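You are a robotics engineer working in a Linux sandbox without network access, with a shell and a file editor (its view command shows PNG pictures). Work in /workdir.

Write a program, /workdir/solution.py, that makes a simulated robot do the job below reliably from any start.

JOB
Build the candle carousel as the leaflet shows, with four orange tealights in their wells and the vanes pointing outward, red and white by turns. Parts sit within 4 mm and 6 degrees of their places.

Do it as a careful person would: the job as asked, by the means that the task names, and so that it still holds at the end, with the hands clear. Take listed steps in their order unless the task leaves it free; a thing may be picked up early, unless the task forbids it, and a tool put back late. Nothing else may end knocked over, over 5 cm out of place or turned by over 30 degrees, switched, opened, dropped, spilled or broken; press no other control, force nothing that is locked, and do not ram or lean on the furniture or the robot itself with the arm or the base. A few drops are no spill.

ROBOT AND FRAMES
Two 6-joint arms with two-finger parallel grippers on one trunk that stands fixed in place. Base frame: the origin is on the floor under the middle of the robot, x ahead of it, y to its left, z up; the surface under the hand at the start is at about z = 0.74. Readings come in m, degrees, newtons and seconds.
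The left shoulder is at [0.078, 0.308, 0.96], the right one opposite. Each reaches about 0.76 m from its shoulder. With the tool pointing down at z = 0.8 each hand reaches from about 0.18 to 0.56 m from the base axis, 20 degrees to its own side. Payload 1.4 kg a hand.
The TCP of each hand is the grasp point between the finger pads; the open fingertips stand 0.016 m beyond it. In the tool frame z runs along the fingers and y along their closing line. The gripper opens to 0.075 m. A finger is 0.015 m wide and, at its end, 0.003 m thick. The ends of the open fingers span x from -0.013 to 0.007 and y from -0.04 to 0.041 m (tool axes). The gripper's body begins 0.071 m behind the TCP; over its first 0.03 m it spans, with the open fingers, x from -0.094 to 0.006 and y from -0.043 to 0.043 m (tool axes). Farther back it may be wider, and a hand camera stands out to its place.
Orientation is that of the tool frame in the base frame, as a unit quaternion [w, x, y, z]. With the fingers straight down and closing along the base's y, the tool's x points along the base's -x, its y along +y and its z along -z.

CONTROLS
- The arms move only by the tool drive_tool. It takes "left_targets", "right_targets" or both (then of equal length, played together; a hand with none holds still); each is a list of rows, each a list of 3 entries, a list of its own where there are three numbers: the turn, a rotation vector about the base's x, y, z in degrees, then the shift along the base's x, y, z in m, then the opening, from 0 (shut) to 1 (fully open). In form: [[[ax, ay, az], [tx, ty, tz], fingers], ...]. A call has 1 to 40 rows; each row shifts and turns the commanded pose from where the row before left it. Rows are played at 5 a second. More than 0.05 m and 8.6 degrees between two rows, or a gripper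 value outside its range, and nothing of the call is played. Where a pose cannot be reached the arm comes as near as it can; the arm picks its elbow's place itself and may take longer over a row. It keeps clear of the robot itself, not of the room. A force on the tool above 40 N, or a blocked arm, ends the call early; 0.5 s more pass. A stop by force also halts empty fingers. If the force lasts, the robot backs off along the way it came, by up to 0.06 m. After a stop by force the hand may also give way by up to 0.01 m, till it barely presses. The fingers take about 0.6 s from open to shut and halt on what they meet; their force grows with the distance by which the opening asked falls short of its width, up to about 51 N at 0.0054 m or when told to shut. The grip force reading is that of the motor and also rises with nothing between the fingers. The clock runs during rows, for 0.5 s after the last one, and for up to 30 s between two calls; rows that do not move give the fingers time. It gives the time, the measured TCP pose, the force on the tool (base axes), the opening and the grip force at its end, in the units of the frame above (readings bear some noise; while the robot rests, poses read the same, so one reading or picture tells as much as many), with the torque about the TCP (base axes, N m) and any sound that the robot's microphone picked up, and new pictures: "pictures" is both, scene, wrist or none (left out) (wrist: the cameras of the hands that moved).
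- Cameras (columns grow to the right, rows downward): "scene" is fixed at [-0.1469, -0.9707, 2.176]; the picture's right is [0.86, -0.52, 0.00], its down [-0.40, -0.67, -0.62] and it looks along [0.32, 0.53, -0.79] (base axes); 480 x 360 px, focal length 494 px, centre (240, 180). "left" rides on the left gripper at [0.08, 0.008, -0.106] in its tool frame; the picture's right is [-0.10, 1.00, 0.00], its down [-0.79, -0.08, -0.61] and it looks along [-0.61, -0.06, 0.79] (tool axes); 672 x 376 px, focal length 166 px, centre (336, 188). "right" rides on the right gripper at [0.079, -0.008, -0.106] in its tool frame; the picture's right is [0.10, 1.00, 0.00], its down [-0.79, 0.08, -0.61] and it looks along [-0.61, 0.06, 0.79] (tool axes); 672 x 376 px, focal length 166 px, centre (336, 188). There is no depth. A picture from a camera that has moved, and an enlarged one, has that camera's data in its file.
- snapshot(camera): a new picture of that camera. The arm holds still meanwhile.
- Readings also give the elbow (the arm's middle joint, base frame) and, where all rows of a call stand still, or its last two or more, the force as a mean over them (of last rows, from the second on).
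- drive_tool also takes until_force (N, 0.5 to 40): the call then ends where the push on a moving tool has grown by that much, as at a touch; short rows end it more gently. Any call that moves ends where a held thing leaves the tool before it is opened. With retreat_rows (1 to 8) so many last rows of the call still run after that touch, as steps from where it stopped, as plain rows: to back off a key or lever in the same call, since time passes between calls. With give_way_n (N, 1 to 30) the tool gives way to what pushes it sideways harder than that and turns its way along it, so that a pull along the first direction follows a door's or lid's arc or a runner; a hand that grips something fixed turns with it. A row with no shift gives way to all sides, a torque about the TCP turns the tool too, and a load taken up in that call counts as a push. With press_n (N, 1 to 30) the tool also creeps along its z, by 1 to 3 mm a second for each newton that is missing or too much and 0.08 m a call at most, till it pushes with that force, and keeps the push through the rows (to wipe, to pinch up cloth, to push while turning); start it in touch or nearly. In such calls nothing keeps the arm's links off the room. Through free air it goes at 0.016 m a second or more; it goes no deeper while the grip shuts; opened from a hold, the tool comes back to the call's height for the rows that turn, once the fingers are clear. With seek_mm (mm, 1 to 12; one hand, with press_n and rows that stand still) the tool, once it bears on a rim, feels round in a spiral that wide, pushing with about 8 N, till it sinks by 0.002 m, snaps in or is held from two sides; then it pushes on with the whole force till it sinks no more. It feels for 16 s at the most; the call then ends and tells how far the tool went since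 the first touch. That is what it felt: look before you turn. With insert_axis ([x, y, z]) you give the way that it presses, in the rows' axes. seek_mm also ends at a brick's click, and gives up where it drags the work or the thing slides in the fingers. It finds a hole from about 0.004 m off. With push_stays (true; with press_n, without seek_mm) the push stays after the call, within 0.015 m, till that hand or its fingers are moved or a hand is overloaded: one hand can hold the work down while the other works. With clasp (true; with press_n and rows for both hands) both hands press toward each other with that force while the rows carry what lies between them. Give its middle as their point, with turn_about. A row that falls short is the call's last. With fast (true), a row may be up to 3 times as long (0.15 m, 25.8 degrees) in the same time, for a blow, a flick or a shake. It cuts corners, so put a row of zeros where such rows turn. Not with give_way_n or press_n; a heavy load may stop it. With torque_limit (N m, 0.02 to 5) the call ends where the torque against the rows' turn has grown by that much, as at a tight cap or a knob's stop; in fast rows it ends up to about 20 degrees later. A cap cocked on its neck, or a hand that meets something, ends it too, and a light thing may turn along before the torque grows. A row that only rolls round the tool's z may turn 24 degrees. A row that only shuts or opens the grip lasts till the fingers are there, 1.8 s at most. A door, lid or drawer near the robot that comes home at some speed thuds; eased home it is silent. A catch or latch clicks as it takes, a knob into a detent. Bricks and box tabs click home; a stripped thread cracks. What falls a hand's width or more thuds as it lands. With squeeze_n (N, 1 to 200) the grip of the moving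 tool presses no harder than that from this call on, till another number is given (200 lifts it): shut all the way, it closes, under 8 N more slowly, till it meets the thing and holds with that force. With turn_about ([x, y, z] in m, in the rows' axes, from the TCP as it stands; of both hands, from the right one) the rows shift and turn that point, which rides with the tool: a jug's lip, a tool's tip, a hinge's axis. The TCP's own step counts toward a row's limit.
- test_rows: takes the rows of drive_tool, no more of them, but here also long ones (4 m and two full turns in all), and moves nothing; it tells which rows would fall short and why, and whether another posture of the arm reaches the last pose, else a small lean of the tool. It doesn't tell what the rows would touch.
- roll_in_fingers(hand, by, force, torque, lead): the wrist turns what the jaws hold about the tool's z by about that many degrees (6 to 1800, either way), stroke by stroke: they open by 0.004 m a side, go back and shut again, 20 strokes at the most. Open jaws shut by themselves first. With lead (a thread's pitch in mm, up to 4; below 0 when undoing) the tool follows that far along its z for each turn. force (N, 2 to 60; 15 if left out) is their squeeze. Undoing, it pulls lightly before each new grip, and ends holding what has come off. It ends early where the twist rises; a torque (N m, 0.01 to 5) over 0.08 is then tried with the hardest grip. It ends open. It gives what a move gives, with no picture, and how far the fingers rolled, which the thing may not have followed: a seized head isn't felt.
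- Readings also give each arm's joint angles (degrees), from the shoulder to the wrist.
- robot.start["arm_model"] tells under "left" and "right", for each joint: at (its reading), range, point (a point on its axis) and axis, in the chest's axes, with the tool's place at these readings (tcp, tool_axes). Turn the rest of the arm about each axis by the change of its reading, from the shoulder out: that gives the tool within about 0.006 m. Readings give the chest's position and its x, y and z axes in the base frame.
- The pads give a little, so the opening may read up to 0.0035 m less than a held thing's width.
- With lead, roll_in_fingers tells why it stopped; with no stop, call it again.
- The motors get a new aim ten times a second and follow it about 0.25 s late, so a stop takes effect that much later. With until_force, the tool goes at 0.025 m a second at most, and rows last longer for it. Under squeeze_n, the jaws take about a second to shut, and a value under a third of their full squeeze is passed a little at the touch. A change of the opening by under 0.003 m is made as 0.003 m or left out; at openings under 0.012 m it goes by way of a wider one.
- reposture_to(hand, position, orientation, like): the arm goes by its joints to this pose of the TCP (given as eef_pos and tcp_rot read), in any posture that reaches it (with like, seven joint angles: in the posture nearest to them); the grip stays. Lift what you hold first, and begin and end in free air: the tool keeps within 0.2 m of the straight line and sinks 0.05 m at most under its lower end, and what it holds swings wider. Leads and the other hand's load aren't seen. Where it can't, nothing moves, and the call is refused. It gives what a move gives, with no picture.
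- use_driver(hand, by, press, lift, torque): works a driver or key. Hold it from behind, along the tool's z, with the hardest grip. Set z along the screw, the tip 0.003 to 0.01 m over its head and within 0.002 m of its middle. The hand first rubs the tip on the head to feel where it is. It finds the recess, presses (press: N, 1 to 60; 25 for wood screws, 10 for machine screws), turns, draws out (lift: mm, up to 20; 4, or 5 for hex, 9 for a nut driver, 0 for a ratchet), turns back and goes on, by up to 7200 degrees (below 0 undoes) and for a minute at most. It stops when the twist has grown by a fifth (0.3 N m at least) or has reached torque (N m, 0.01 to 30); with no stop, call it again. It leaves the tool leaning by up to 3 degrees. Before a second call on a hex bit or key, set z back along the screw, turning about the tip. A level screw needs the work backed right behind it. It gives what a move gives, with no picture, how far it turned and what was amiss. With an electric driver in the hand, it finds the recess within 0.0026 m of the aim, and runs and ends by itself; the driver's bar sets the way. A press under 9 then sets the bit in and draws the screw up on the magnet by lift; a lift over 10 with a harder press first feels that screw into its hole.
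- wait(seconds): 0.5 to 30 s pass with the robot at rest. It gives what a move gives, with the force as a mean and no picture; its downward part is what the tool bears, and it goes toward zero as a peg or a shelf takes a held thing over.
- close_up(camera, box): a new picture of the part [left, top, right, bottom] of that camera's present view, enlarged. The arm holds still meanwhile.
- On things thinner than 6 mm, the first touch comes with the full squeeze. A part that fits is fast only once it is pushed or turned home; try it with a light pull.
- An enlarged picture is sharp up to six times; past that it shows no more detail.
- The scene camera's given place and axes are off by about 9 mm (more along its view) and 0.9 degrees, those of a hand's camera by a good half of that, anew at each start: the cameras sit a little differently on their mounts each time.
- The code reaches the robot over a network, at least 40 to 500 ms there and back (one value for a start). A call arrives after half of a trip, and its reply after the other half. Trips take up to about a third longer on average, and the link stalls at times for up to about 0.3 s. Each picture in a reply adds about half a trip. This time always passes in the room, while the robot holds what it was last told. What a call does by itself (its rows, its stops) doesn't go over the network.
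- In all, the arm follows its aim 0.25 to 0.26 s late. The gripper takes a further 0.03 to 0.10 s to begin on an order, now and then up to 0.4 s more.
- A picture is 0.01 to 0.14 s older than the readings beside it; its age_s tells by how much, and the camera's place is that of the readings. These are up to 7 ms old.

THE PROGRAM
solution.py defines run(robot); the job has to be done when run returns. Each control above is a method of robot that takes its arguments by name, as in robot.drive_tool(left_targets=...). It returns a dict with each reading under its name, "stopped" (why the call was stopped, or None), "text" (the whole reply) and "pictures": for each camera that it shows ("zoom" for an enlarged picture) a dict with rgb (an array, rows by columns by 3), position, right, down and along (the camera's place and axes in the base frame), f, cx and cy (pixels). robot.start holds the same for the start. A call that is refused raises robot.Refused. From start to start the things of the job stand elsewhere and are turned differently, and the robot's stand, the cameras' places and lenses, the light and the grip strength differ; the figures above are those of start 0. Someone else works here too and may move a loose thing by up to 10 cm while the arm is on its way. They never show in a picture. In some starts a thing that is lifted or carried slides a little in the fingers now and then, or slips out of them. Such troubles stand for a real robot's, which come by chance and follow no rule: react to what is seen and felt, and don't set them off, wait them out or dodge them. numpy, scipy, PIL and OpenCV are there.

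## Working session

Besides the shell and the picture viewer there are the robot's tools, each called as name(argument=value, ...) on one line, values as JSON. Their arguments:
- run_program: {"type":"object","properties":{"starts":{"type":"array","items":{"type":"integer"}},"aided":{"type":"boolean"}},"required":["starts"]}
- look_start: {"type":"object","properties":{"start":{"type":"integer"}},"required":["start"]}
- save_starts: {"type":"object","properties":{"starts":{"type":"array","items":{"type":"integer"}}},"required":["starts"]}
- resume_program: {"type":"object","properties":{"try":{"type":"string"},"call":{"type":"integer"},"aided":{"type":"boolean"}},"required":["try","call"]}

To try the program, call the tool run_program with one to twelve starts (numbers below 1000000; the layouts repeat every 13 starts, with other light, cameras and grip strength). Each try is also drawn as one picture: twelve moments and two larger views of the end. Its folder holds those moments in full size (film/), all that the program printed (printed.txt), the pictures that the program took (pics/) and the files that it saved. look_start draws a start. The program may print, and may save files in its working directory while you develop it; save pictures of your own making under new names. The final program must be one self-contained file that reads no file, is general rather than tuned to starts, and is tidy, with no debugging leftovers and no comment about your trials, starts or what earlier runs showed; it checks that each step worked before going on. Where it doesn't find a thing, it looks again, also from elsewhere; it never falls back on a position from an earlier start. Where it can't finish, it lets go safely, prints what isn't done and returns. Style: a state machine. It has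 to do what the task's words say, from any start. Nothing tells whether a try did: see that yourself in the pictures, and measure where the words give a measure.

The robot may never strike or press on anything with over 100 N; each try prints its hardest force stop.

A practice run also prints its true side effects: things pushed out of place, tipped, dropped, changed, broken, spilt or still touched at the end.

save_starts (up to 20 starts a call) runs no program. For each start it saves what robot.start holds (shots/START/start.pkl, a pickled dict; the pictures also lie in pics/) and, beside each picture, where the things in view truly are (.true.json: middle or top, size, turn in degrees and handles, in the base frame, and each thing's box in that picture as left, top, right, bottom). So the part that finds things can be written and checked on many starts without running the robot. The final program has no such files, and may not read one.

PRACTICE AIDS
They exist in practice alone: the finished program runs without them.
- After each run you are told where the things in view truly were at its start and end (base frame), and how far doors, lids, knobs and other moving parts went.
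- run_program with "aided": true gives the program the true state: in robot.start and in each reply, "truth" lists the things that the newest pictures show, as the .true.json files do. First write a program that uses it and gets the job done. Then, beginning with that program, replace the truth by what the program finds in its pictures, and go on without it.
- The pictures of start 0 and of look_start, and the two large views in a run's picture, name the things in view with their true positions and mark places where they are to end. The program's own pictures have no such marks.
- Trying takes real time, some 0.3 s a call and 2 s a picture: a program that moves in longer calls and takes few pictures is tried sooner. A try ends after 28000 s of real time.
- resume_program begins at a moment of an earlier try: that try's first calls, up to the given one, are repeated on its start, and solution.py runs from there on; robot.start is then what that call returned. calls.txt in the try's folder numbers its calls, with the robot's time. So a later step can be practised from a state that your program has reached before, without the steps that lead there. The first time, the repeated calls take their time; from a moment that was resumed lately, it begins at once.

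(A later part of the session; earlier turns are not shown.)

```bash
cd /workdir && cat src/g_scene.py && cat src/e_belief.py
```

```text
# ---------------------------------------------------------------- the scene

INVENTORY = list(FLAT) + [HUB, TREE] + [TEALIGHT] * 4 + [FINIAL, SPINDLE] + list(VANES) * 3
WARM = ('wood', 'wax', 'brass')
GRID = 0.003
WORK_AREA = np.stack(np.meshgrid(np.arange(0.1, 0.8, GRID), np.arange(-0.62, 0.66, GRID), TABLE + 0.02), -1)[:, :, 0]


def highest(marked):
    """Of some pairs of a mark and a finding, the one with the highest mark."""
    return max(marked, key=lambda pair: pair[0], default=(0, None))


class Scene:
    """Both arms and all things, kept up to date from the hand cameras."""

    def __init__(self, robot):
        self.belief = Belief()
        self.arms = [Arm(robot, side, self.belief) for side in ('left', 'right')]
        self.arms[1].partner, self.arms[0].partner = self.arms
        self.things = [Thing(self.belief, kind) for kind in INVENTORY]
        self.base, self.surveyed = self.things[0], False

    def of_kind(self, *kinds):
        return [t for t in self.things if t.kind in kinds]

    def loose(self):
        return [t for t in self.things if t.kind not in FLAT and not t.seat]

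    def blockers(self, *skip):
        found = [(t.shape, t.T) for t in self.things if t.known and t not in skip]
        return found + [(s, arm.T) for arm in self.arms if arm not in skip for s in (jaws(arm.width), PALM)]

    def masks(self, kind, skip=None):
        """What has to be left out of a picture before the kind's colour is judged."""
        alike = WARM if kind.colour in WARM else (kind.colour,)
        masks = [(jaws(arm.width).pieces + PALM.pieces[:2], arm.T) for arm in self.arms]
        for t in self.things:
            if t.known and t is not skip and (t.kind.colour in alike or kind in BOARDS):
                masks.append((t.shape.pieces, t.T))
            elif t.known and t.kind in BOARDS and kind.colour in WARM[:2]:
                masks.append((t.shape.pieces[1:], t.T))
        return masks

    def look(self, arm, node, points, border=0.006):
        """A picture of some points of the node, wide enough for what is in doubt."""
        H = node.against(arm.camera)
        return arm.look(points, border + 2 * math.sqrt(np.trace(H[:3] @ self.belief.P @ H[:3].T)))

    def weigh(self, arm, node, fit):
        """Corrects the belief by a fit, unless the two are too far apart for both to be right."""
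        step, H = gap(node.T, fit.T), fit.rows @ node.against(arm.camera)
        values, turn = fit.values + fit.rows @ step, np.linalg.norm(step[3:])
        bend = doubt(turn * (0.1 * turn + 0.5 * np.linalg.norm(step[:3])) / MM, 0.3 * turn ** 2 / RAD)
        noise = fit.noise + fit.rows @ bend @ fit.rows.T
        surprise = values @ np.linalg.solve(H @ self.belief.P @ H.T + noise, values)
        note('surprise', surprise)
        if surprise > 45:
            return False
        self.belief.correct(H, values, noise * max(1.0, surprise / 12))
        fit.view.C = arm.camera.T
        return True

    def measure(self, arm, view, node, shape, least=0.55):
        """Fits the shape where the node is thought to be; tells whether the picture bears that out."""
        view.C, H = arm.camera.T, node.against(arm.camera)
        fit = Fit(view, shape, node.T, H @ self.belief.P @ H.T * 1.5 + doubt(0.2, 0.2), self.blockers(node))
        note('fit', arm.side, node, fit, least)
        return fit.support >= least and fit.shown > 0.12 and self.weigh(arm, node, fit)

    def track(self, arm, view, thing, slack, tries=20):
        """Measures a thing that may have shifted by slack (a covariance in its parent's axes), if it is still there."""
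        found = self.measure(arm, view, thing, thing.shape, 0.75) or self.retrace(arm, view, thing, slack, tries)
        if found and thing.kind is SPINDLE and thing.parent and not thing.seat:
            self.find_ends(arm, view, thing)
        return found

    def find_ends(self, arm, view, rod):
        """The spindle's sides don't tell how far it has slid along itself, so this looks where they end."""
        _, P, uv, n, tone, _ = view.edge_points(SHAFT, rod.T, self.blockers(rod))
        if len(P) < 10:
            return
        reach = max(2.5, 0.8 * MM * view.f / np.linalg.norm(rod.middle - view.eye))
        offset, strength = view.find_edges(uv, n, tone, reach)
        within = view.project(apply(rod.T, P * (0.5, 0.5, 1)))[0]
        votes = ((np.abs(offset) < 0.7 * reach) & (strength > 0.025)).any(1) - 1
        votes = votes + view.sample(view.chance('brass'), within[None])[0]
        slide = max(range(-30, 31), key=lambda s: votes[np.abs(P[:, 2] / MM - 75 - s) < 73.5].sum() - 0.5 * abs(s))
        note('ends', slide)
        if abs(slide) > 2:
            axis = np.r_[rod.local[:3, 2], 0, 0, 0] * MM
            rod.absorb(slide * axis)
            rod.loosen(2 * np.outer(axis, axis))
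            self.measure(arm, view, rod, rod.shape)

    def retrace(self, arm, view, thing, slack, tries):
        """Fits the thing from many poses within its slack, and takes the best fit if it is good enough."""
        H, kind = thing.against(arm.camera), thing.kind
        covariance = H @ self.belief.P @ H.T + thing.axes() @ slack @ thing.axes().T + doubt(1.5, 0.5)
        blockers, masks = self.blockers(thing), self.masks(kind, thing)
        steps = RANDOM.multivariate_normal(np.zeros(6), covariance, tries) * np.linspace(0, 1.3, tries)[:, None]
        fits = [Fit(view, thing.shape, nudged(thing.T, step), covariance / 2, blockers) for step in steps]
        fits = sorted(fits, key=lambda fit: -fit.support)[:6]
        mark, fit = highest((fit.support + 0.2 * likeness(view, kind, fit.T, masks), fit) for fit in fits)
        note('track', kind.name, round(mark, 2), round(fit.support, 2), gap(thing.T, fit.T) / np.repeat([MM, RAD], 3))
        if mark < 0.55 or fit.shown < 0.12:
            return False
        seen = inv(view.C) @ kind.nearest(fit.T, thing.T)
        if self.weigh_again(arm, view, thing, seen):
            return True
        if mark < 0.72:
            return False
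        thing.loosen(slack)
        arm.unsettle(np.full(6, 0.7))
        return self.weigh_again(arm, view, thing, seen)

    def settle(self, thing):
        """Corrects the belief where it has the thing sunk into the table or a board."""
        corners = thing.corners
        depths = TABLE - corners[:, 2]
        for board in self.of_kind(*BOARDS):
            on_board = apply(inv(board.T), corners)
            over = (np.abs(on_board) < BOARD_TOP.max(0) - 0.004)[:, :2].all(1)
            depths = np.where(over, -on_board[:, 2], depths)
        k = np.argmax(depths)
        note('settle', round(depths[k] / MM, 1))
        if depths[k] > 0:
            self.belief.correct(thing.jacobian(corners[k])[2:3], depths[k:k + 1], (0.5 * MM) ** 2)

    def seeds(self, view, kind, skip=None):
        """Places where the picture has a spot of the kind's colour and size that nothing known explains."""
        if kind is LEAFLET:
            return [self.base.middle + (x, y, -0.003) for x, y in ((0.22, 0.03), (0.3, -0.05))]
        if kind in BOARDS:
            return [p for p in [self.beside_base(kind)] if view.inside(view.project(p)[0])]
        masks = self.masks(kind, skip) + [(t.shape.pieces, t.T) for t in self.of_kind(LEAFLET) if t.known]
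        field = ramp(view.field(kind.colour, WORK_AREA, masks), 0.35, 0.9)
        size = kind.blob / GRID
        spots = cv2.GaussianBlur(field, (0, 0), size) - cv2.GaussianBlur(field, (0, 0), 2.2 * size)
        peaks = (spots == ndimage.maximum_filter(spots, int(kind.span / GRID))) & (spots > 0.12)
        return WORK_AREA[peaks][np.argsort(-spots[peaks])]

    def first_doubt(self, kind, view, T):
        """How well a silhouette tells the pose: well across the line of sight, poorly along it."""
        if kind in FLAT:
            return doubt(12, 5) if kind is BASE else doubt([14, 14, 4], [1, 1, 4])
        ray = unit(apply(T, kind.heart) - view.eye)
        covariance = doubt(2, 11)
        covariance[:3, :3] += np.outer(ray, ray) * (0.008 / min(ray[2], -0.4)) ** 2
        lever = carry(T[:3, 3] - apply(T, kind.heart))
        return lever @ covariance @ lever.T

    def guesses(self, view, thing, point):
        kind, floor = thing.kind, TABLE + (0 if thing.kind in FLAT else 0.006)
        if self.base.known and kind not in FLAT:
            top = view.on_level(view.project(point)[0], self.base.T[2, 3])
            floor = top[2] if np.abs(apply(inv(self.base.T), top)).max() < 0.075 else floor
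        match = Match(view, kind, point, self.masks(kind, thing), 0.8 if kind in BOARDS else 0.6)
        return match.guesses(floor, 8 if kind.folds == 1 else 4)

    def board_of(self, kind):
        return self.of_kind(VANE_BOARD if kind in VANES + (VANE_BOARD,) else SPINDLE_BOARD)[0]

    def rack_of(self, thing):
        """The board in one of whose holes the thing stands, if there is one."""
        board = self.board_of(thing.kind)
        steps = [gap(board.T @ place, thing.T) for place in RACKED.get(thing.kind, []) if board.known]
        upright = thing.T[2, 2] > math.cos(15 * RAD)
        return board if upright and any(np.linalg.norm(step[:3]) < 0.015 for step in steps) else None

    def beside_base(self, kind):
        """Roughly where the kind's board lies: the vanes come on the right of the base, the other parts on its left."""
        board = self.board_of(kind)
        return board.middle if board.known else self.base.middle + (0, -0.27 if board.kind is VANE_BOARD else 0.29, 0)

    def likely(self, kind, point):
        """Whether the point is on or near the board on which the kind comes."""
        board = self.board_of(kind)
        return kind in FLAT or (board.known and (np.abs(apply(inv(board.T), point))[:2] < (0.23, 0.19)).all())

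    def judge(self, thing, T, views, covariance=None):
        """Refines a guess in each of the pictures in turn; gives how well they bear it out, and the result."""
        kind, marks, blockers, masks = thing.kind, [], self.blockers(thing), self.masks(thing.kind, thing)
        covariance = self.first_doubt(kind, views[0], T) if covariance is None else covariance
        for view in views:
            fit = Fit(view, kind.shape, T, covariance, blockers)
            marks.append(math.sqrt(fit.support * max(likeness(view, kind, fit.T, masks), 0)))
            T, covariance = fit.T, fit.covariance + doubt(1.5, 1.5)
        return np.mean(marks), T

    def adopt(self, arm, view, thing, T, covariance=None):
        """Takes the thing to be where a search of the picture has found it."""
        T = thing.kind.nearest(T, thing.T)
        seen = inv(view.C) @ T
        if thing.kind in FLAT:
            level = pose(frame(EZ, T[:3, 0]), [*T[:2, 3], TABLE - thing.shape.corners[:, 2].min()])
            thing.reset(level, None, doubt([40, 40, 0.1 if thing is self.base else 1], [0.03, 0.03, 10]))
        else:
            thing.reset(T, None, covariance)
        thing.seen = thing.known = True
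        self.weigh_again(arm, view, thing, seen)
        return True

    def weigh_again(self, arm, view, thing, seen):
        """Weighs a pose in the camera's frame that may be far from the belief, in two goes."""
        for _ in range(2):
            fit = Fit(view, thing.shape, view.C @ seen, doubt(2, 2), self.blockers(thing))
            if not fit.support or not self.weigh(arm, thing, fit):
                return False
        return True

    def find(self, arm, view, thing, points):
        """Searches the picture round the points for the thing; points that lead nowhere are used up.
        One picture tells poorly how a thing leans, so the free holes of its rack and its last pose are tried first."""
        kind, board = thing.kind, self.board_of(thing.kind)
        holes = [board.T @ place for place in RACKED.get(kind, []) if board.known]
        for T in holes + [thing.T] * (thing.seen and kind not in FLAT):
            if not any(t.known and np.linalg.norm(t.T[:3, 3] - T[:3, 3]) < 0.015 for t in self.loose()):
                mark, T = self.judge(thing, T, [view], doubt(3, 2))
                note('find', 'racked', kind.name, round(mark, 2))
                if mark > kind.mark * (0.65 if kind in (SPINDLE, FINIAL) else 1):
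                    return self.adopt(arm, view, thing, T, doubt(4, 3))
        while points:
            mark, T = highest(self.judge(thing, T, [view]) for T in self.guesses(view, thing, points.pop(0)))
            note('find', kind.name, round(mark, 2), T if T is None else apply(T, kind.heart))
            if mark > kind.mark:
                return self.adopt(arm, view, thing, T, 2 * self.first_doubt(kind, view, T))
        return False

    def sight_base(self, arm, view):
        """Measures the base, which ties the arms together, also where it shows far from where it is expected."""
        base = self.base
        if self.measure(arm, view, base, base.shape, 0.7):
            return True
        guesses = [T for point in self.seeds(view, BASE, base)[:2] for T in self.guesses(view, base, point)]
        mark, T = highest(self.judge(base, T, [view]) for T in guesses)
        note('base again', round(mark, 2))
        if mark < BASE.mark:
            return False
        if not self.weigh_again(arm, view, base, inv(view.C) @ BASE.nearest(T, base.T)):
            self.adopt(arm, view, base, T)
        return True

    def scan(self, arm, view, kinds=INVENTORY, anywhere=False):
        """Looks in the picture for the things that are missing."""
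        for kind in dict.fromkeys(kinds):
            missing = [t for t in self.of_kind(kind) if not t.known]
            points = self.seeds(view, kind) if missing else []
            points = [p for p in points if anywhere or self.likely(kind, p)][:len(missing) + 3]
            for thing in missing:
                if self.find(arm, view, thing, points):
                    points = [p for p in points if np.linalg.norm(p - thing.middle) > 0.6 * kind.span]


# ---------------------------------------------------------------- what is known, and how well

class Setback(Exception):
    """A step did not work out."""


class Vanished(Setback):
    """A thing is not to be seen where it should be."""


class Belief:
    """One Kalman filter over the flaws of both arms and the poses of all things."""

    def __init__(self):
        self.P, self.members = np.zeros((0, 0)), []

    def enrol(self, member, covariance):
        n = len(self.P)
        self.P = block_diag(self.P, covariance)
        self.members.append(member)
        return slice(n, len(self.P))

    def correct(self, H, values, noise):
        PH = self.P @ H.T
        gain = PH @ np.linalg.inv(H @ PH + noise)
        self.P = self.P - gain @ PH.T
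        self.P = (self.P + self.P.T) / 2
        for member in self.members:
            member.absorb(gain[member.slot] @ values)

    def fade(self, slot, keep, covariance):
        """Keeps only that share of what is known of the slot, and adds new doubt."""
        self.P[slot] *= np.reshape(keep, (-1, 1))
        self.P[:, slot] *= keep
        self.P[slot, slot] += covariance


class Node:
    """A frame that rides on a parent frame, or stands in the room if it has none."""

    def __init__(self, belief, local, parent, covariance):
        self.belief, self.local, self.parent = belief, local, parent
        self.slot = belief.enrol(self, covariance)

    @property
    def T(self):
        return self.parent.T @ self.local if self.parent else self.local

    def absorb(self, step):
        self.local = nudged(self.local, step)

    def own_jacobian(self):
        return np.eye(6)

    def jacobian(self, point):
        """How the filter's state shifts this frame at a point of the room, and turns it."""
        J = self.parent.jacobian(point) if self.parent else np.zeros((6, len(self.belief.P)))
        J[:, self.slot] += carry(point - self.T[:3, 3]) @ self.axes() @ self.own_jacobian()
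        return J

    def axes(self):
        return np.kron(np.eye(2), self.parent.T[:3, :3] if self.parent else np.eye(3))

    def against(self, other):
        """The jacobian of this frame as seen from another."""
        point = self.T[:3, 3]
        return self.jacobian(point) - (other.jacobian(point) if other else 0)

    def attach(self, parent):
        """From now on the frame rides on that parent."""
        T, J, M = self.T, self.against(parent), np.eye(len(self.belief.P))
        self.parent, self.local = parent, inv(parent.T) @ T if parent else T
        M[self.slot] = self.axes().T @ J
        self.belief.P = M @ self.belief.P @ M.T

    def reset(self, local, parent, covariance):
        self.local, self.parent = local, parent
        self.belief.fade(self.slot, 0.0, covariance)

    def loosen(self, covariance):
        self.belief.fade(self.slot, 1.0, covariance)

    @contextlib.contextmanager
    def supposed(self, local):
        """For planning: as if the frame stood otherwise."""
        local, self.local = self.local, local
        try:
            yield
        finally:
            self.local = local

    def spun(self, spin):
        return self.local @ pose(rot(EZ * spin))


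class Thing(Node):
    """One thing of the job. seat is its place once it has been put there. One that was seen but is no longer known
    keeps its last pose, and is kept clear of there."""

    def __init__(self, belief, kind):
        super().__init__(belief, np.eye(4), None, doubt(1, 1))
        self.kind, self.shape = kind, kind.shape
        self.seen, self.known, self.seat = False, False, None

    def lose(self):
        self.attach(None)
        self.known = False

    @property
    def middle(self):
        return apply(self.T, self.shape.middle)

    @property
    def corners(self):
        return apply(self.T, self.shape.corners)

    def sight(self, point=None, radius=0.05):
        """Points that stand for the thing (near a point) when a view of it is planned, and the thing."""
        P = apply(self.T, np.vstack([self.shape.skin, self.shape.rows[::3, :3]]))
        P = P if point is None else P[np.linalg.norm(P - point, axis=1) < radius]
        return P[RANDOM.permutation(len(P))[:60]], self
```

```bash
cd /workdir && cat src/d_parts.py && sed -n 95,242p src/c_sight.py
```

```text
# ---------------------------------------------------------------- the things of the job

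TABLE = 0.74
WELLS = [np.array([a, b, 0]) * 50.26 for a in (1, -1) for b in (1, -1)]
SOCKETS = [k * math.pi / 3 for k in range(6)]
SOCKET_RADIUS = 21.6
BLADE_AXIS, BLADE_PITCH = 6.25, 30 * RAD


def square(half, z):
    return [(-half, -half, z), (half, -half, z), (half, half, z), (-half, half, z)]


def base_shape():
    s = Shape(3)
    s.box((-82, -82, -26), (82, 82, 0), keep=lambda a, b: max(a[2], b[2]) == 0)
    rings = [(np.zeros(3), 31.97, 28.19, 'red')] + [(well, 24.67, 21.56, 'yellow') for well in WELLS]
    for centre, outer, inner, tone in rings:
        s.circle(centre, outer, tone=tone)
        s.circle(centre, inner, out=-1, tone=tone)
    return s.done()


def board_shape(*racks):
    s = Shape(4)
    s.box((-130, -110, -9), (130, 110, 0), keep=lambda a, b: min(a[2], b[2]) == 0)
    for x0, x1, y0, y1, height in racks:
        s.box((x0, y0, 0), (x1, y1, height))
    return s.done()


def leaflet_shape():
    s = Shape(5)
    lean = np.array([math.sin(31 * RAD), 0, math.cos(31 * RAD)])
    ends = [[(0, y, 0), (200, y, 0), 300 * lean + y * EY] for y in (-240, 240)]
    s.prism(*ends, keep=lambda a, b: a[0] == b[0] == 0)
    for y in (-210, 210):
        s.line(y * EY, 100 * lean + y * EY, cross(lean, EY), cross(lean, EY), y * EY, 'any')
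    return s.done()


def tealight_shape():
    s = Shape(vague=0.45)
    s.turned([(19, 0), (19, 14.7)], rims=False)
    s.cones.clear()
    s.circle(14.8 * EZ, 18.6, tone='warm')
    return s.done()


def spindle_shape():
    s = Shape()
    s.turned([(1.5, 0), (3, 3), (3, 147), (1, 150)], 'yellow', rims=False)
    s.circle(150 * EZ, 1, (1, 0.5), (0, 1), tone='any')
    s.circle(np.zeros(3), 1.5, (0, -1), (1, -0.5), tone='any')
    return s.done()


def shaft_shape():
    """The spindle's sides, drawn on beyond both of its ends."""
    s = Shape()
    s.turned([(3, -30), (3, 180)], 'yellow', rims=False)
    return s.done()


def tree_shape():
    s = Shape()
    s.turned([(12, 0), (12, 12), (25, 12), (25, 22), (20, 28), (20, 38), (15, 44), (15, 54),
              (10, 60), (10, 70), (5, 76)])
    return s.done()


def hub_shape():
    s = Shape()
    s.turned([(29.9, -30), (29.9, -1), (28.9, 0)])
    for a in SOCKETS:
        s.socket(SOCKET_RADIUS * heading(a), heading(a))
    return s.done()


def finial_shape():
    s = Shape()
    s.turned([(1.5, -10), (3, -8.5), (3, 0), (8, 0), (8, 25), (1, 41)], 'yellow', rims=False)
    s.circle(np.zeros(3), 8, (0, -1), (1, 0), tone='yellow')
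    return s.done()


def vane_shape():
    s = Shape()
    s.box((-4, -4, 0), (28.7, 4, 12.5))
    s.prism(square(4, -12), square(4, 0))
    s.prism(square(2.5, -13.5), square(4, -12))
    rim = [(26, 9.1), (72, 22), (80, 18), (84, 8)]
    rim = [(x, -y) for x, y in rim] + rim[::-1]
    s.prism(*[[rot(BLADE_PITCH * EX) @ (x, y, z) + BLADE_AXIS * EZ for x, y in rim] for z in (-1.07, 1.07)])
    return s.done()


def turns(yaws, rolls=(0,), pitches=(0,)):
    return [rot(y * RAD * EZ) @ rot(p * RAD * EY) @ rot(r * RAD * EX) for y in yaws for p in pitches for r in rolls]


class Kind:
    """What a sort of thing looks like and how it may lie. patch is the part of it that has its colour;
    a level one is searched for as if seen from straight above."""

    def __init__(self, name, shape, colour, blob, lies, pixel=2.0, patch=None, folds=0, mark=0.75, level=False):
        self.name, self.shape, self.colour, self.pixel, self.folds = name, shape, colour, pixel * MM, folds
        self.patch = patch or shape.pieces
        points = np.vstack(self.patch)
        self.heart = (points.min(0) + points.max(0)) / 2
        self.span = np.linalg.norm(points - self.heart, axis=1).max()
        self.blob, self.mark, self.level = blob * MM, mark, level or np.ptp(points[:, 2]) < 0.1 * self.span
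        self.squeeze = 12 if colour == 'wax' else 25
        self.lies = [(R, -((shape.corners - self.heart) @ R[2]).min()) for R in lies]

    def turn_between(self, A, B):
        """By how much two poses differ in their turn, leaving out what looks the same (folds: 0 is round)."""
        return np.linalg.norm(gap(self.nearest(A, B), B)[3:])

    def nearest(self, T, other):
        """Of the poses that look the same as T, the one that is turned most like the other."""
        M = T[:3, :3].T @ other[:3, :3]
        spin = math.atan2(M[1, 0] - M[0, 1], M[0, 0] + M[1, 1])
        return T @ pose(rot(EZ * (spin - (wrap(spin, 2 * math.pi / self.folds) if self.folds else 0))))


def disc(r, z):
    return [np.array([r * heading(a) + z * EZ for a in np.arange(20) * math.pi / 10]) * MM]


def leaning(*leans):
    return turns([0]) + turns(range(0, 360, 15), pitches=leans)


BOARD_TOP = np.array(square(1, 0)) * (0.13, 0.11, 1)
LEAFLET_FOOT = [np.array([(x, y, 1.66 * x) for x in (0, 0.015) for y in (-0.21, 0.21)])]
VANE_LIES = turns(range(0, 360, 12), range(0, 360, 30), (-14, 0, 14))

BASE = Kind('base', base_shape(), 'wood', 55, turns(range(0, 90, 5)), 5, folds=4, mark=0.65, level=True)
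VANE_BOARD = Kind('vane board', board_shape((-93, 103, -24, -4, 15), (-93, 103, 88, 108, 15)), 'black', 80,
                  turns(range(-40, 41, 5)), 6, [BOARD_TOP.clip(None, (1, 0.086, 1))], 1, 0.52)
SPINDLE_BOARD = Kind('spindle board', board_shape((80.5, 109, -20.5, 101, 22)), 'black', 80,
                     turns(range(-40, 41, 5)), 6, [BOARD_TOP], 1, 0.6)
LEAFLET = Kind('leaflet', leaflet_shape(), 'white', 40, turns(range(-21, 22, 3)), 5, LEAFLET_FOOT, 1, 0.45)
TEALIGHT = Kind('tealight', tealight_shape(), 'wax', 11, leaning(15, 30), 1.2, disc(18.4, 15))
SPINDLE = Kind('spindle', spindle_shape(), 'brass', 4, turns([0]) + turns(range(0, 180, 4), pitches=(78, 90, 102)),
               1.8, mark=0.64)
TREE = Kind('tree', tree_shape(), 'green', 14, leaning(18, 40, 65, 88, 106), mark=0.68)
HUB = Kind('hub', hub_shape(), 'wood', 18, leaning(15, 30, 90), folds=6)
FINIAL = Kind('finial', finial_shape(), 'brass', 6, leaning(75, 90, 105), 1.2)
RED_VANE = Kind('red vane', vane_shape(), 'red', 10, VANE_LIES, folds=1)
WHITE_VANE = Kind('white vane', RED_VANE.shape, 'white', 10, VANE_LIES, folds=1)

SHAFT = shaft_shape()
BOARDS = (VANE_BOARD, SPINDLE_BOARD)
FLAT = (BASE, LEAFLET) + BOARDS
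VANES = (RED_VANE, WHITE_VANE)
PLAY = {SPINDLE: doubt(0.5, 2), HUB: doubt((2.5, 2.5, 0.7), (2.5, 2.5, 5))}
VANE_HOLES = [pose(rot(-EZ * math.pi / 2), (x, y, 0.015)) for x in (-0.076, 0.004, 0.084) for y in (-0.014, 0.098)]
RACKED = {SPINDLE: [pose(None, (0.0947, 0.076, 0.002))], FINIAL: [pose(None, (0.0947, 0.006, 0.022))],
          RED_VANE: VANE_HOLES, WHITE_VANE: VANE_HOLES}
        tints, tint = np.stack([rg, gb], -1)[(light > 100) & (light < 245)], self.TABLE_TINT
        for window in (0.25, 0.12, 0.06):
            near = tints[np.abs(tints - tint).max(1) < window]
            tint = np.median(near, axis=0) if len(near) else tint
        return self.cast + tint - self.TABLE_TINT

    def chance(self, colour):
        """For each pixel, how well it has the colour."""
        if not self.maps:
            rg, gb, light = self.chroma()
            grey = ramp(np.abs(gb - 0.05), 0.16, 0.11) * ramp(rg, 0.17, 0.11)
            warm = ramp(rg + gb, 0.24, 0.36) * ramp(rg - gb, 0.35, 0.2)
            self.maps = {'red': ramp(rg - gb, 0.2, 0.4) * ramp(rg, 0.3, 0.45),
                         'green': ramp(rg, -0.17, -0.28),
                         'wood': warm * ramp(gb, 0.75, 0.6) * ramp(light, 30, 50),
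                         'wax': warm * ramp(light + 60 * ramp(rg, 0.32, 0.42), 150, 195) * ramp(rg, 0.03, 0.08),
                         'brass': ramp(gb, 0.5, 0.7),
                         'white': np.maximum(grey * ramp(rg, -0.04, -0.01) * ramp(light, 100, 135),
                                             ramp(self.rgb[..., 0], 238, 250) * ramp(self.rgb[..., 2], 205, 220)),
                         'black': ramp(light, 120, 95) * ramp(np.abs(rg) + np.abs(gb), 0.35, 0.25)}
        return self.maps[colour]

    def sample(self, image, uv, outside=None):
        uv = np.asarray(uv, np.float32)
        border = cv2.BORDER_REPLICATE if outside is None else cv2.BORDER_CONSTANT
        return cv2.remap(image, uv[..., 0], uv[..., 1], cv2.INTER_LINEAR, borderMode=border, borderValue=outside or 0)

    def field(self, colour, P, masks):
        """The colour's chance at a grid of points; undecided where the picture doesn't show them."""
        chance = self.chance(colour).copy()
        for pieces, T in masks:
            chance[self.silhouette(pieces, T) > 0] = self.UNSEEN
        uv = self.project(P)[0]
        rows, columns = np.array(uv.shape[:2]) // 2
        stride = np.linalg.norm(uv[rows, columns] - uv[rows, columns - 1])
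        return self.sample(cv2.GaussianBlur(chance, (0, 0), np.clip(0.4 * stride, 0.3, 6)), uv, self.UNSEEN)

    def find_edges(self, uv, n, tone, reach):
        """Along each normal: offsets and strengths of the three clearest colour steps."""
        pitch = max(0.5, reach / 16)
        s = np.arange(-reach - 2 * pitch, reach + 2.5 * pitch, pitch)
        line = uv[:, None] + s[:, None] * n[:, None]
        side = np.column_stack([n[:, 1], -n[:, 0]])[:, None] * 1.3
        profile = sum(self.sample(self.rgb, line + k * side) for k in (-1, 0, 1)) / 3
        drop = (profile[:, :-2] - profile[:, 2:]) / (0.4 * profile[:, 1:-1].mean(2, keepdims=True) + 30)
        drop /= min(2 * pitch, 2.0)
        grey = drop.mean(2)
        plain = np.sqrt(grey ** 2 + 1.5 * ((drop - grey[..., None]) ** 2).sum(2))
        score = np.where((tone == 0)[:, None], plain, np.einsum('nsc,nc->ns', drop, TONE_WAYS[tone]))
        a, b, c = score[:, :-2], score[:, 1:-1], score[:, 2:]
        peak = np.where((b > a) & (b >= c) & (b > 0.015), b, 0)
        offset = s[2:-2] + pitch * np.clip(0.5 * (c - a) / (2 * b - a - c + 1e-9), -0.5, 0.5)
        best = np.argsort(-peak, axis=1)[:, :3]
        return np.take_along_axis(offset, best, 1), np.take_along_axis(peak, best, 1)


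class Fit:
    """A shape moved from the pose T (with that covariance) until its edges lie on those of a picture."""

    def __init__(self, view, shape, T, covariance, blockers=()):
        self.view, self.T, self.covariance = view, T, covariance
        self.support, self.shown = 0.0, 0.0
        middle = apply(T, shape.middle)
        self.range = np.linalg.norm(middle - view.eye)
        scale = view.f / self.range
        across = np.eye(3) - np.outer(*[unit(middle - view.eye)] * 2)
        shifting, turning = np.trace(across @ covariance[:3, :3]), np.trace(covariance[3:, 3:])
        slack = math.sqrt(shifting / 2 + turning * shape.radius ** 2 / 4)
        finest = max(2.5, 0.5 * MM * scale)
        reach = np.clip(2.5 * slack * scale, 1.5 * finest, 40)
        shown = view.edge_points(shape, T, blockers)[1]
        size = np.linalg.norm(shown - shown.mean(0), axis=1).mean() if len(shown) > 9 else shape.radius
        self.vague = block_diag(np.outer(*[(middle - view.eye) * (0.001 + shape.vague / size)] * 2), np.zeros((3, 3)))
        prior = block_diag(np.linalg.inv(covariance + self.vague), (0.3 + 0.06 * MM * scale) ** -2)
        grow = 0.0
        for reach in np.geomspace(reach, finest, int(math.log(reach / finest) / 0.6) + 2):
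            _, P, uv, n, tone, outline = view.edge_points(shape, self.T, blockers)
            if outline.sum() < 10:
                return
            offset, strength = view.find_edges(uv, n, tone, reach)
            target = (uv * n).sum(1)[:, None] + offset
            trust = strength ** 2 / (strength + 0.08) / (strength[:, :1] + 1e-6) * np.where(outline, 1.0, 0.5)[:, None]
            density = min(1.0, 120 / len(P), shape.step * MM * scale / 3)
            for spread in np.maximum(reach * np.array([0.7, 0.5, 0.35, 0.25]), 0.6):
                X = apply(self.T, P)
                uv, depth = view.project(X)
                miss = target - ((uv * n).sum(1) + grow * outline)[:, None]
                share = trust / (1 + (miss / spread) ** 2) ** 2
                share *= share / (share.sum(1, keepdims=True) + 1e-9) * density / max(spread, 0.8) ** 2
                g = np.column_stack([n * view.f, -((uv - view.centre) * n).sum(1)]) / depth[:, None] @ view.C[:3, :3].T
                J = np.column_stack([g, np.cross(X - self.T[:3, 3], g), outline])
                info, pull = (J.T * share.sum(1)) @ J, J.T @ (share * miss).sum(1)
                step = np.linalg.solve(info + prior, pull + prior @ np.r_[gap(self.T, T), -grow])
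                self.T, grow = nudged(self.T, step), grow + step[6]
        met = ((np.abs(miss) < 0.48 * finest) & (strength > 0.025)).any(1) & outline
        self.support = met.sum() / outline.sum()
        self.shown = outline.sum() * shape.step * MM / (2 * math.pi * min(shape.radius, 0.035))
        self.weigh(info, pull - info @ step, prior[6, 6], grow, shape)

    def weigh(self, info, pull, stiffness, grow, shape):
        """Sums the picture up as: rows @ (the step from T to the true pose) = values, within noise."""
        lean = info[:6, 6] / (info[6, 6] + stiffness)
        info, pull = info[:6, :6] - np.outer(lean, info[6, :6]), pull[:6] - lean * (pull[6] - stiffness * grow)
        gains, ways = np.linalg.eigh(info)
        root = np.sqrt(np.maximum(gains, 1e-3))
        self.rows = root[:, None] * ways.T
        self.values = ways.T @ pull / root * (gains > 1)
        lever = carry(self.T[:3, 3] - apply(self.T, shape.middle))
        flaw = doubt(0.08, 0.1 + 0.1 * MM / shape.radius / RAD) + self.vague
        self.noise = np.eye(6) + self.rows @ lever @ flaw @ lever.T @ self.rows.T
        gain = self.covariance @ self.rows.T @ np.linalg.inv(self.rows @ self.covariance @ self.rows.T + self.noise)
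        self.covariance = self.covariance - gain @ self.rows @ self.covariance


class Match:
    """Compares silhouettes of a kind of thing with its colour round one point of a picture."""

    def __init__(self, view, kind, point, masks, play=0.0):
        self.kind = kind
        half, play = int(1.3 * kind.span / kind.pixel) + 4, int(play * kind.span / kind.pixel)
        self.lens, self.wide = (view.towards(point, kind.pixel, size, kind.level) for size in (half, half + play))
        self.middle = np.array([half, half])
        grid = np.stack(np.meshgrid(*map(np.arange, self.wide.size)), -1)
        self.field = view.field(kind.colour, view.eye + 0.3 * self.wide.rays(grid), masks)

    def best(self, T):
        """The best likeness of the silhouette at T within the play, and the pixel where it is found."""
        mask = self.lens.silhouette(self.kind.patch, T)
        band = cv2.dilate(mask, np.ones((5, 5), np.uint8)) - mask
        kernel = (mask / (mask.sum() + 1) - band / (band.sum() + 1)).astype(np.float32)
        _, likeness, _, at = cv2.minMaxLoc(cv2.matchTemplate(self.field, kernel, cv2.TM_CCORR))
        return likeness, self.middle + at

    def guesses(self, floor, count):
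        """The likeliest poses in which the thing may lie on a floor of that height."""
        found, kind = [], self.kind
        for R, rise in kind.lies:
            likeness, uv = self.best(pose(R, self.lens.on_level(self.middle, floor + rise) - R @ kind.heart))
            found.append((likeness, pose(R, self.wide.on_level(uv, floor + rise) - R @ kind.heart)))
        chosen = []
        for likeness, T in sorted(found, key=lambda f: -f[0])[:12 * count]:
            if likeness > 0.25 and all(kind.turn_between(T, other) > 28 * RAD for other in chosen):
                chosen.append(T)
        return chosen[:count]


def likeness(view, kind, T, masks):
    return Match(view, kind, apply(T, kind.heart), masks).best(T)[0]
```

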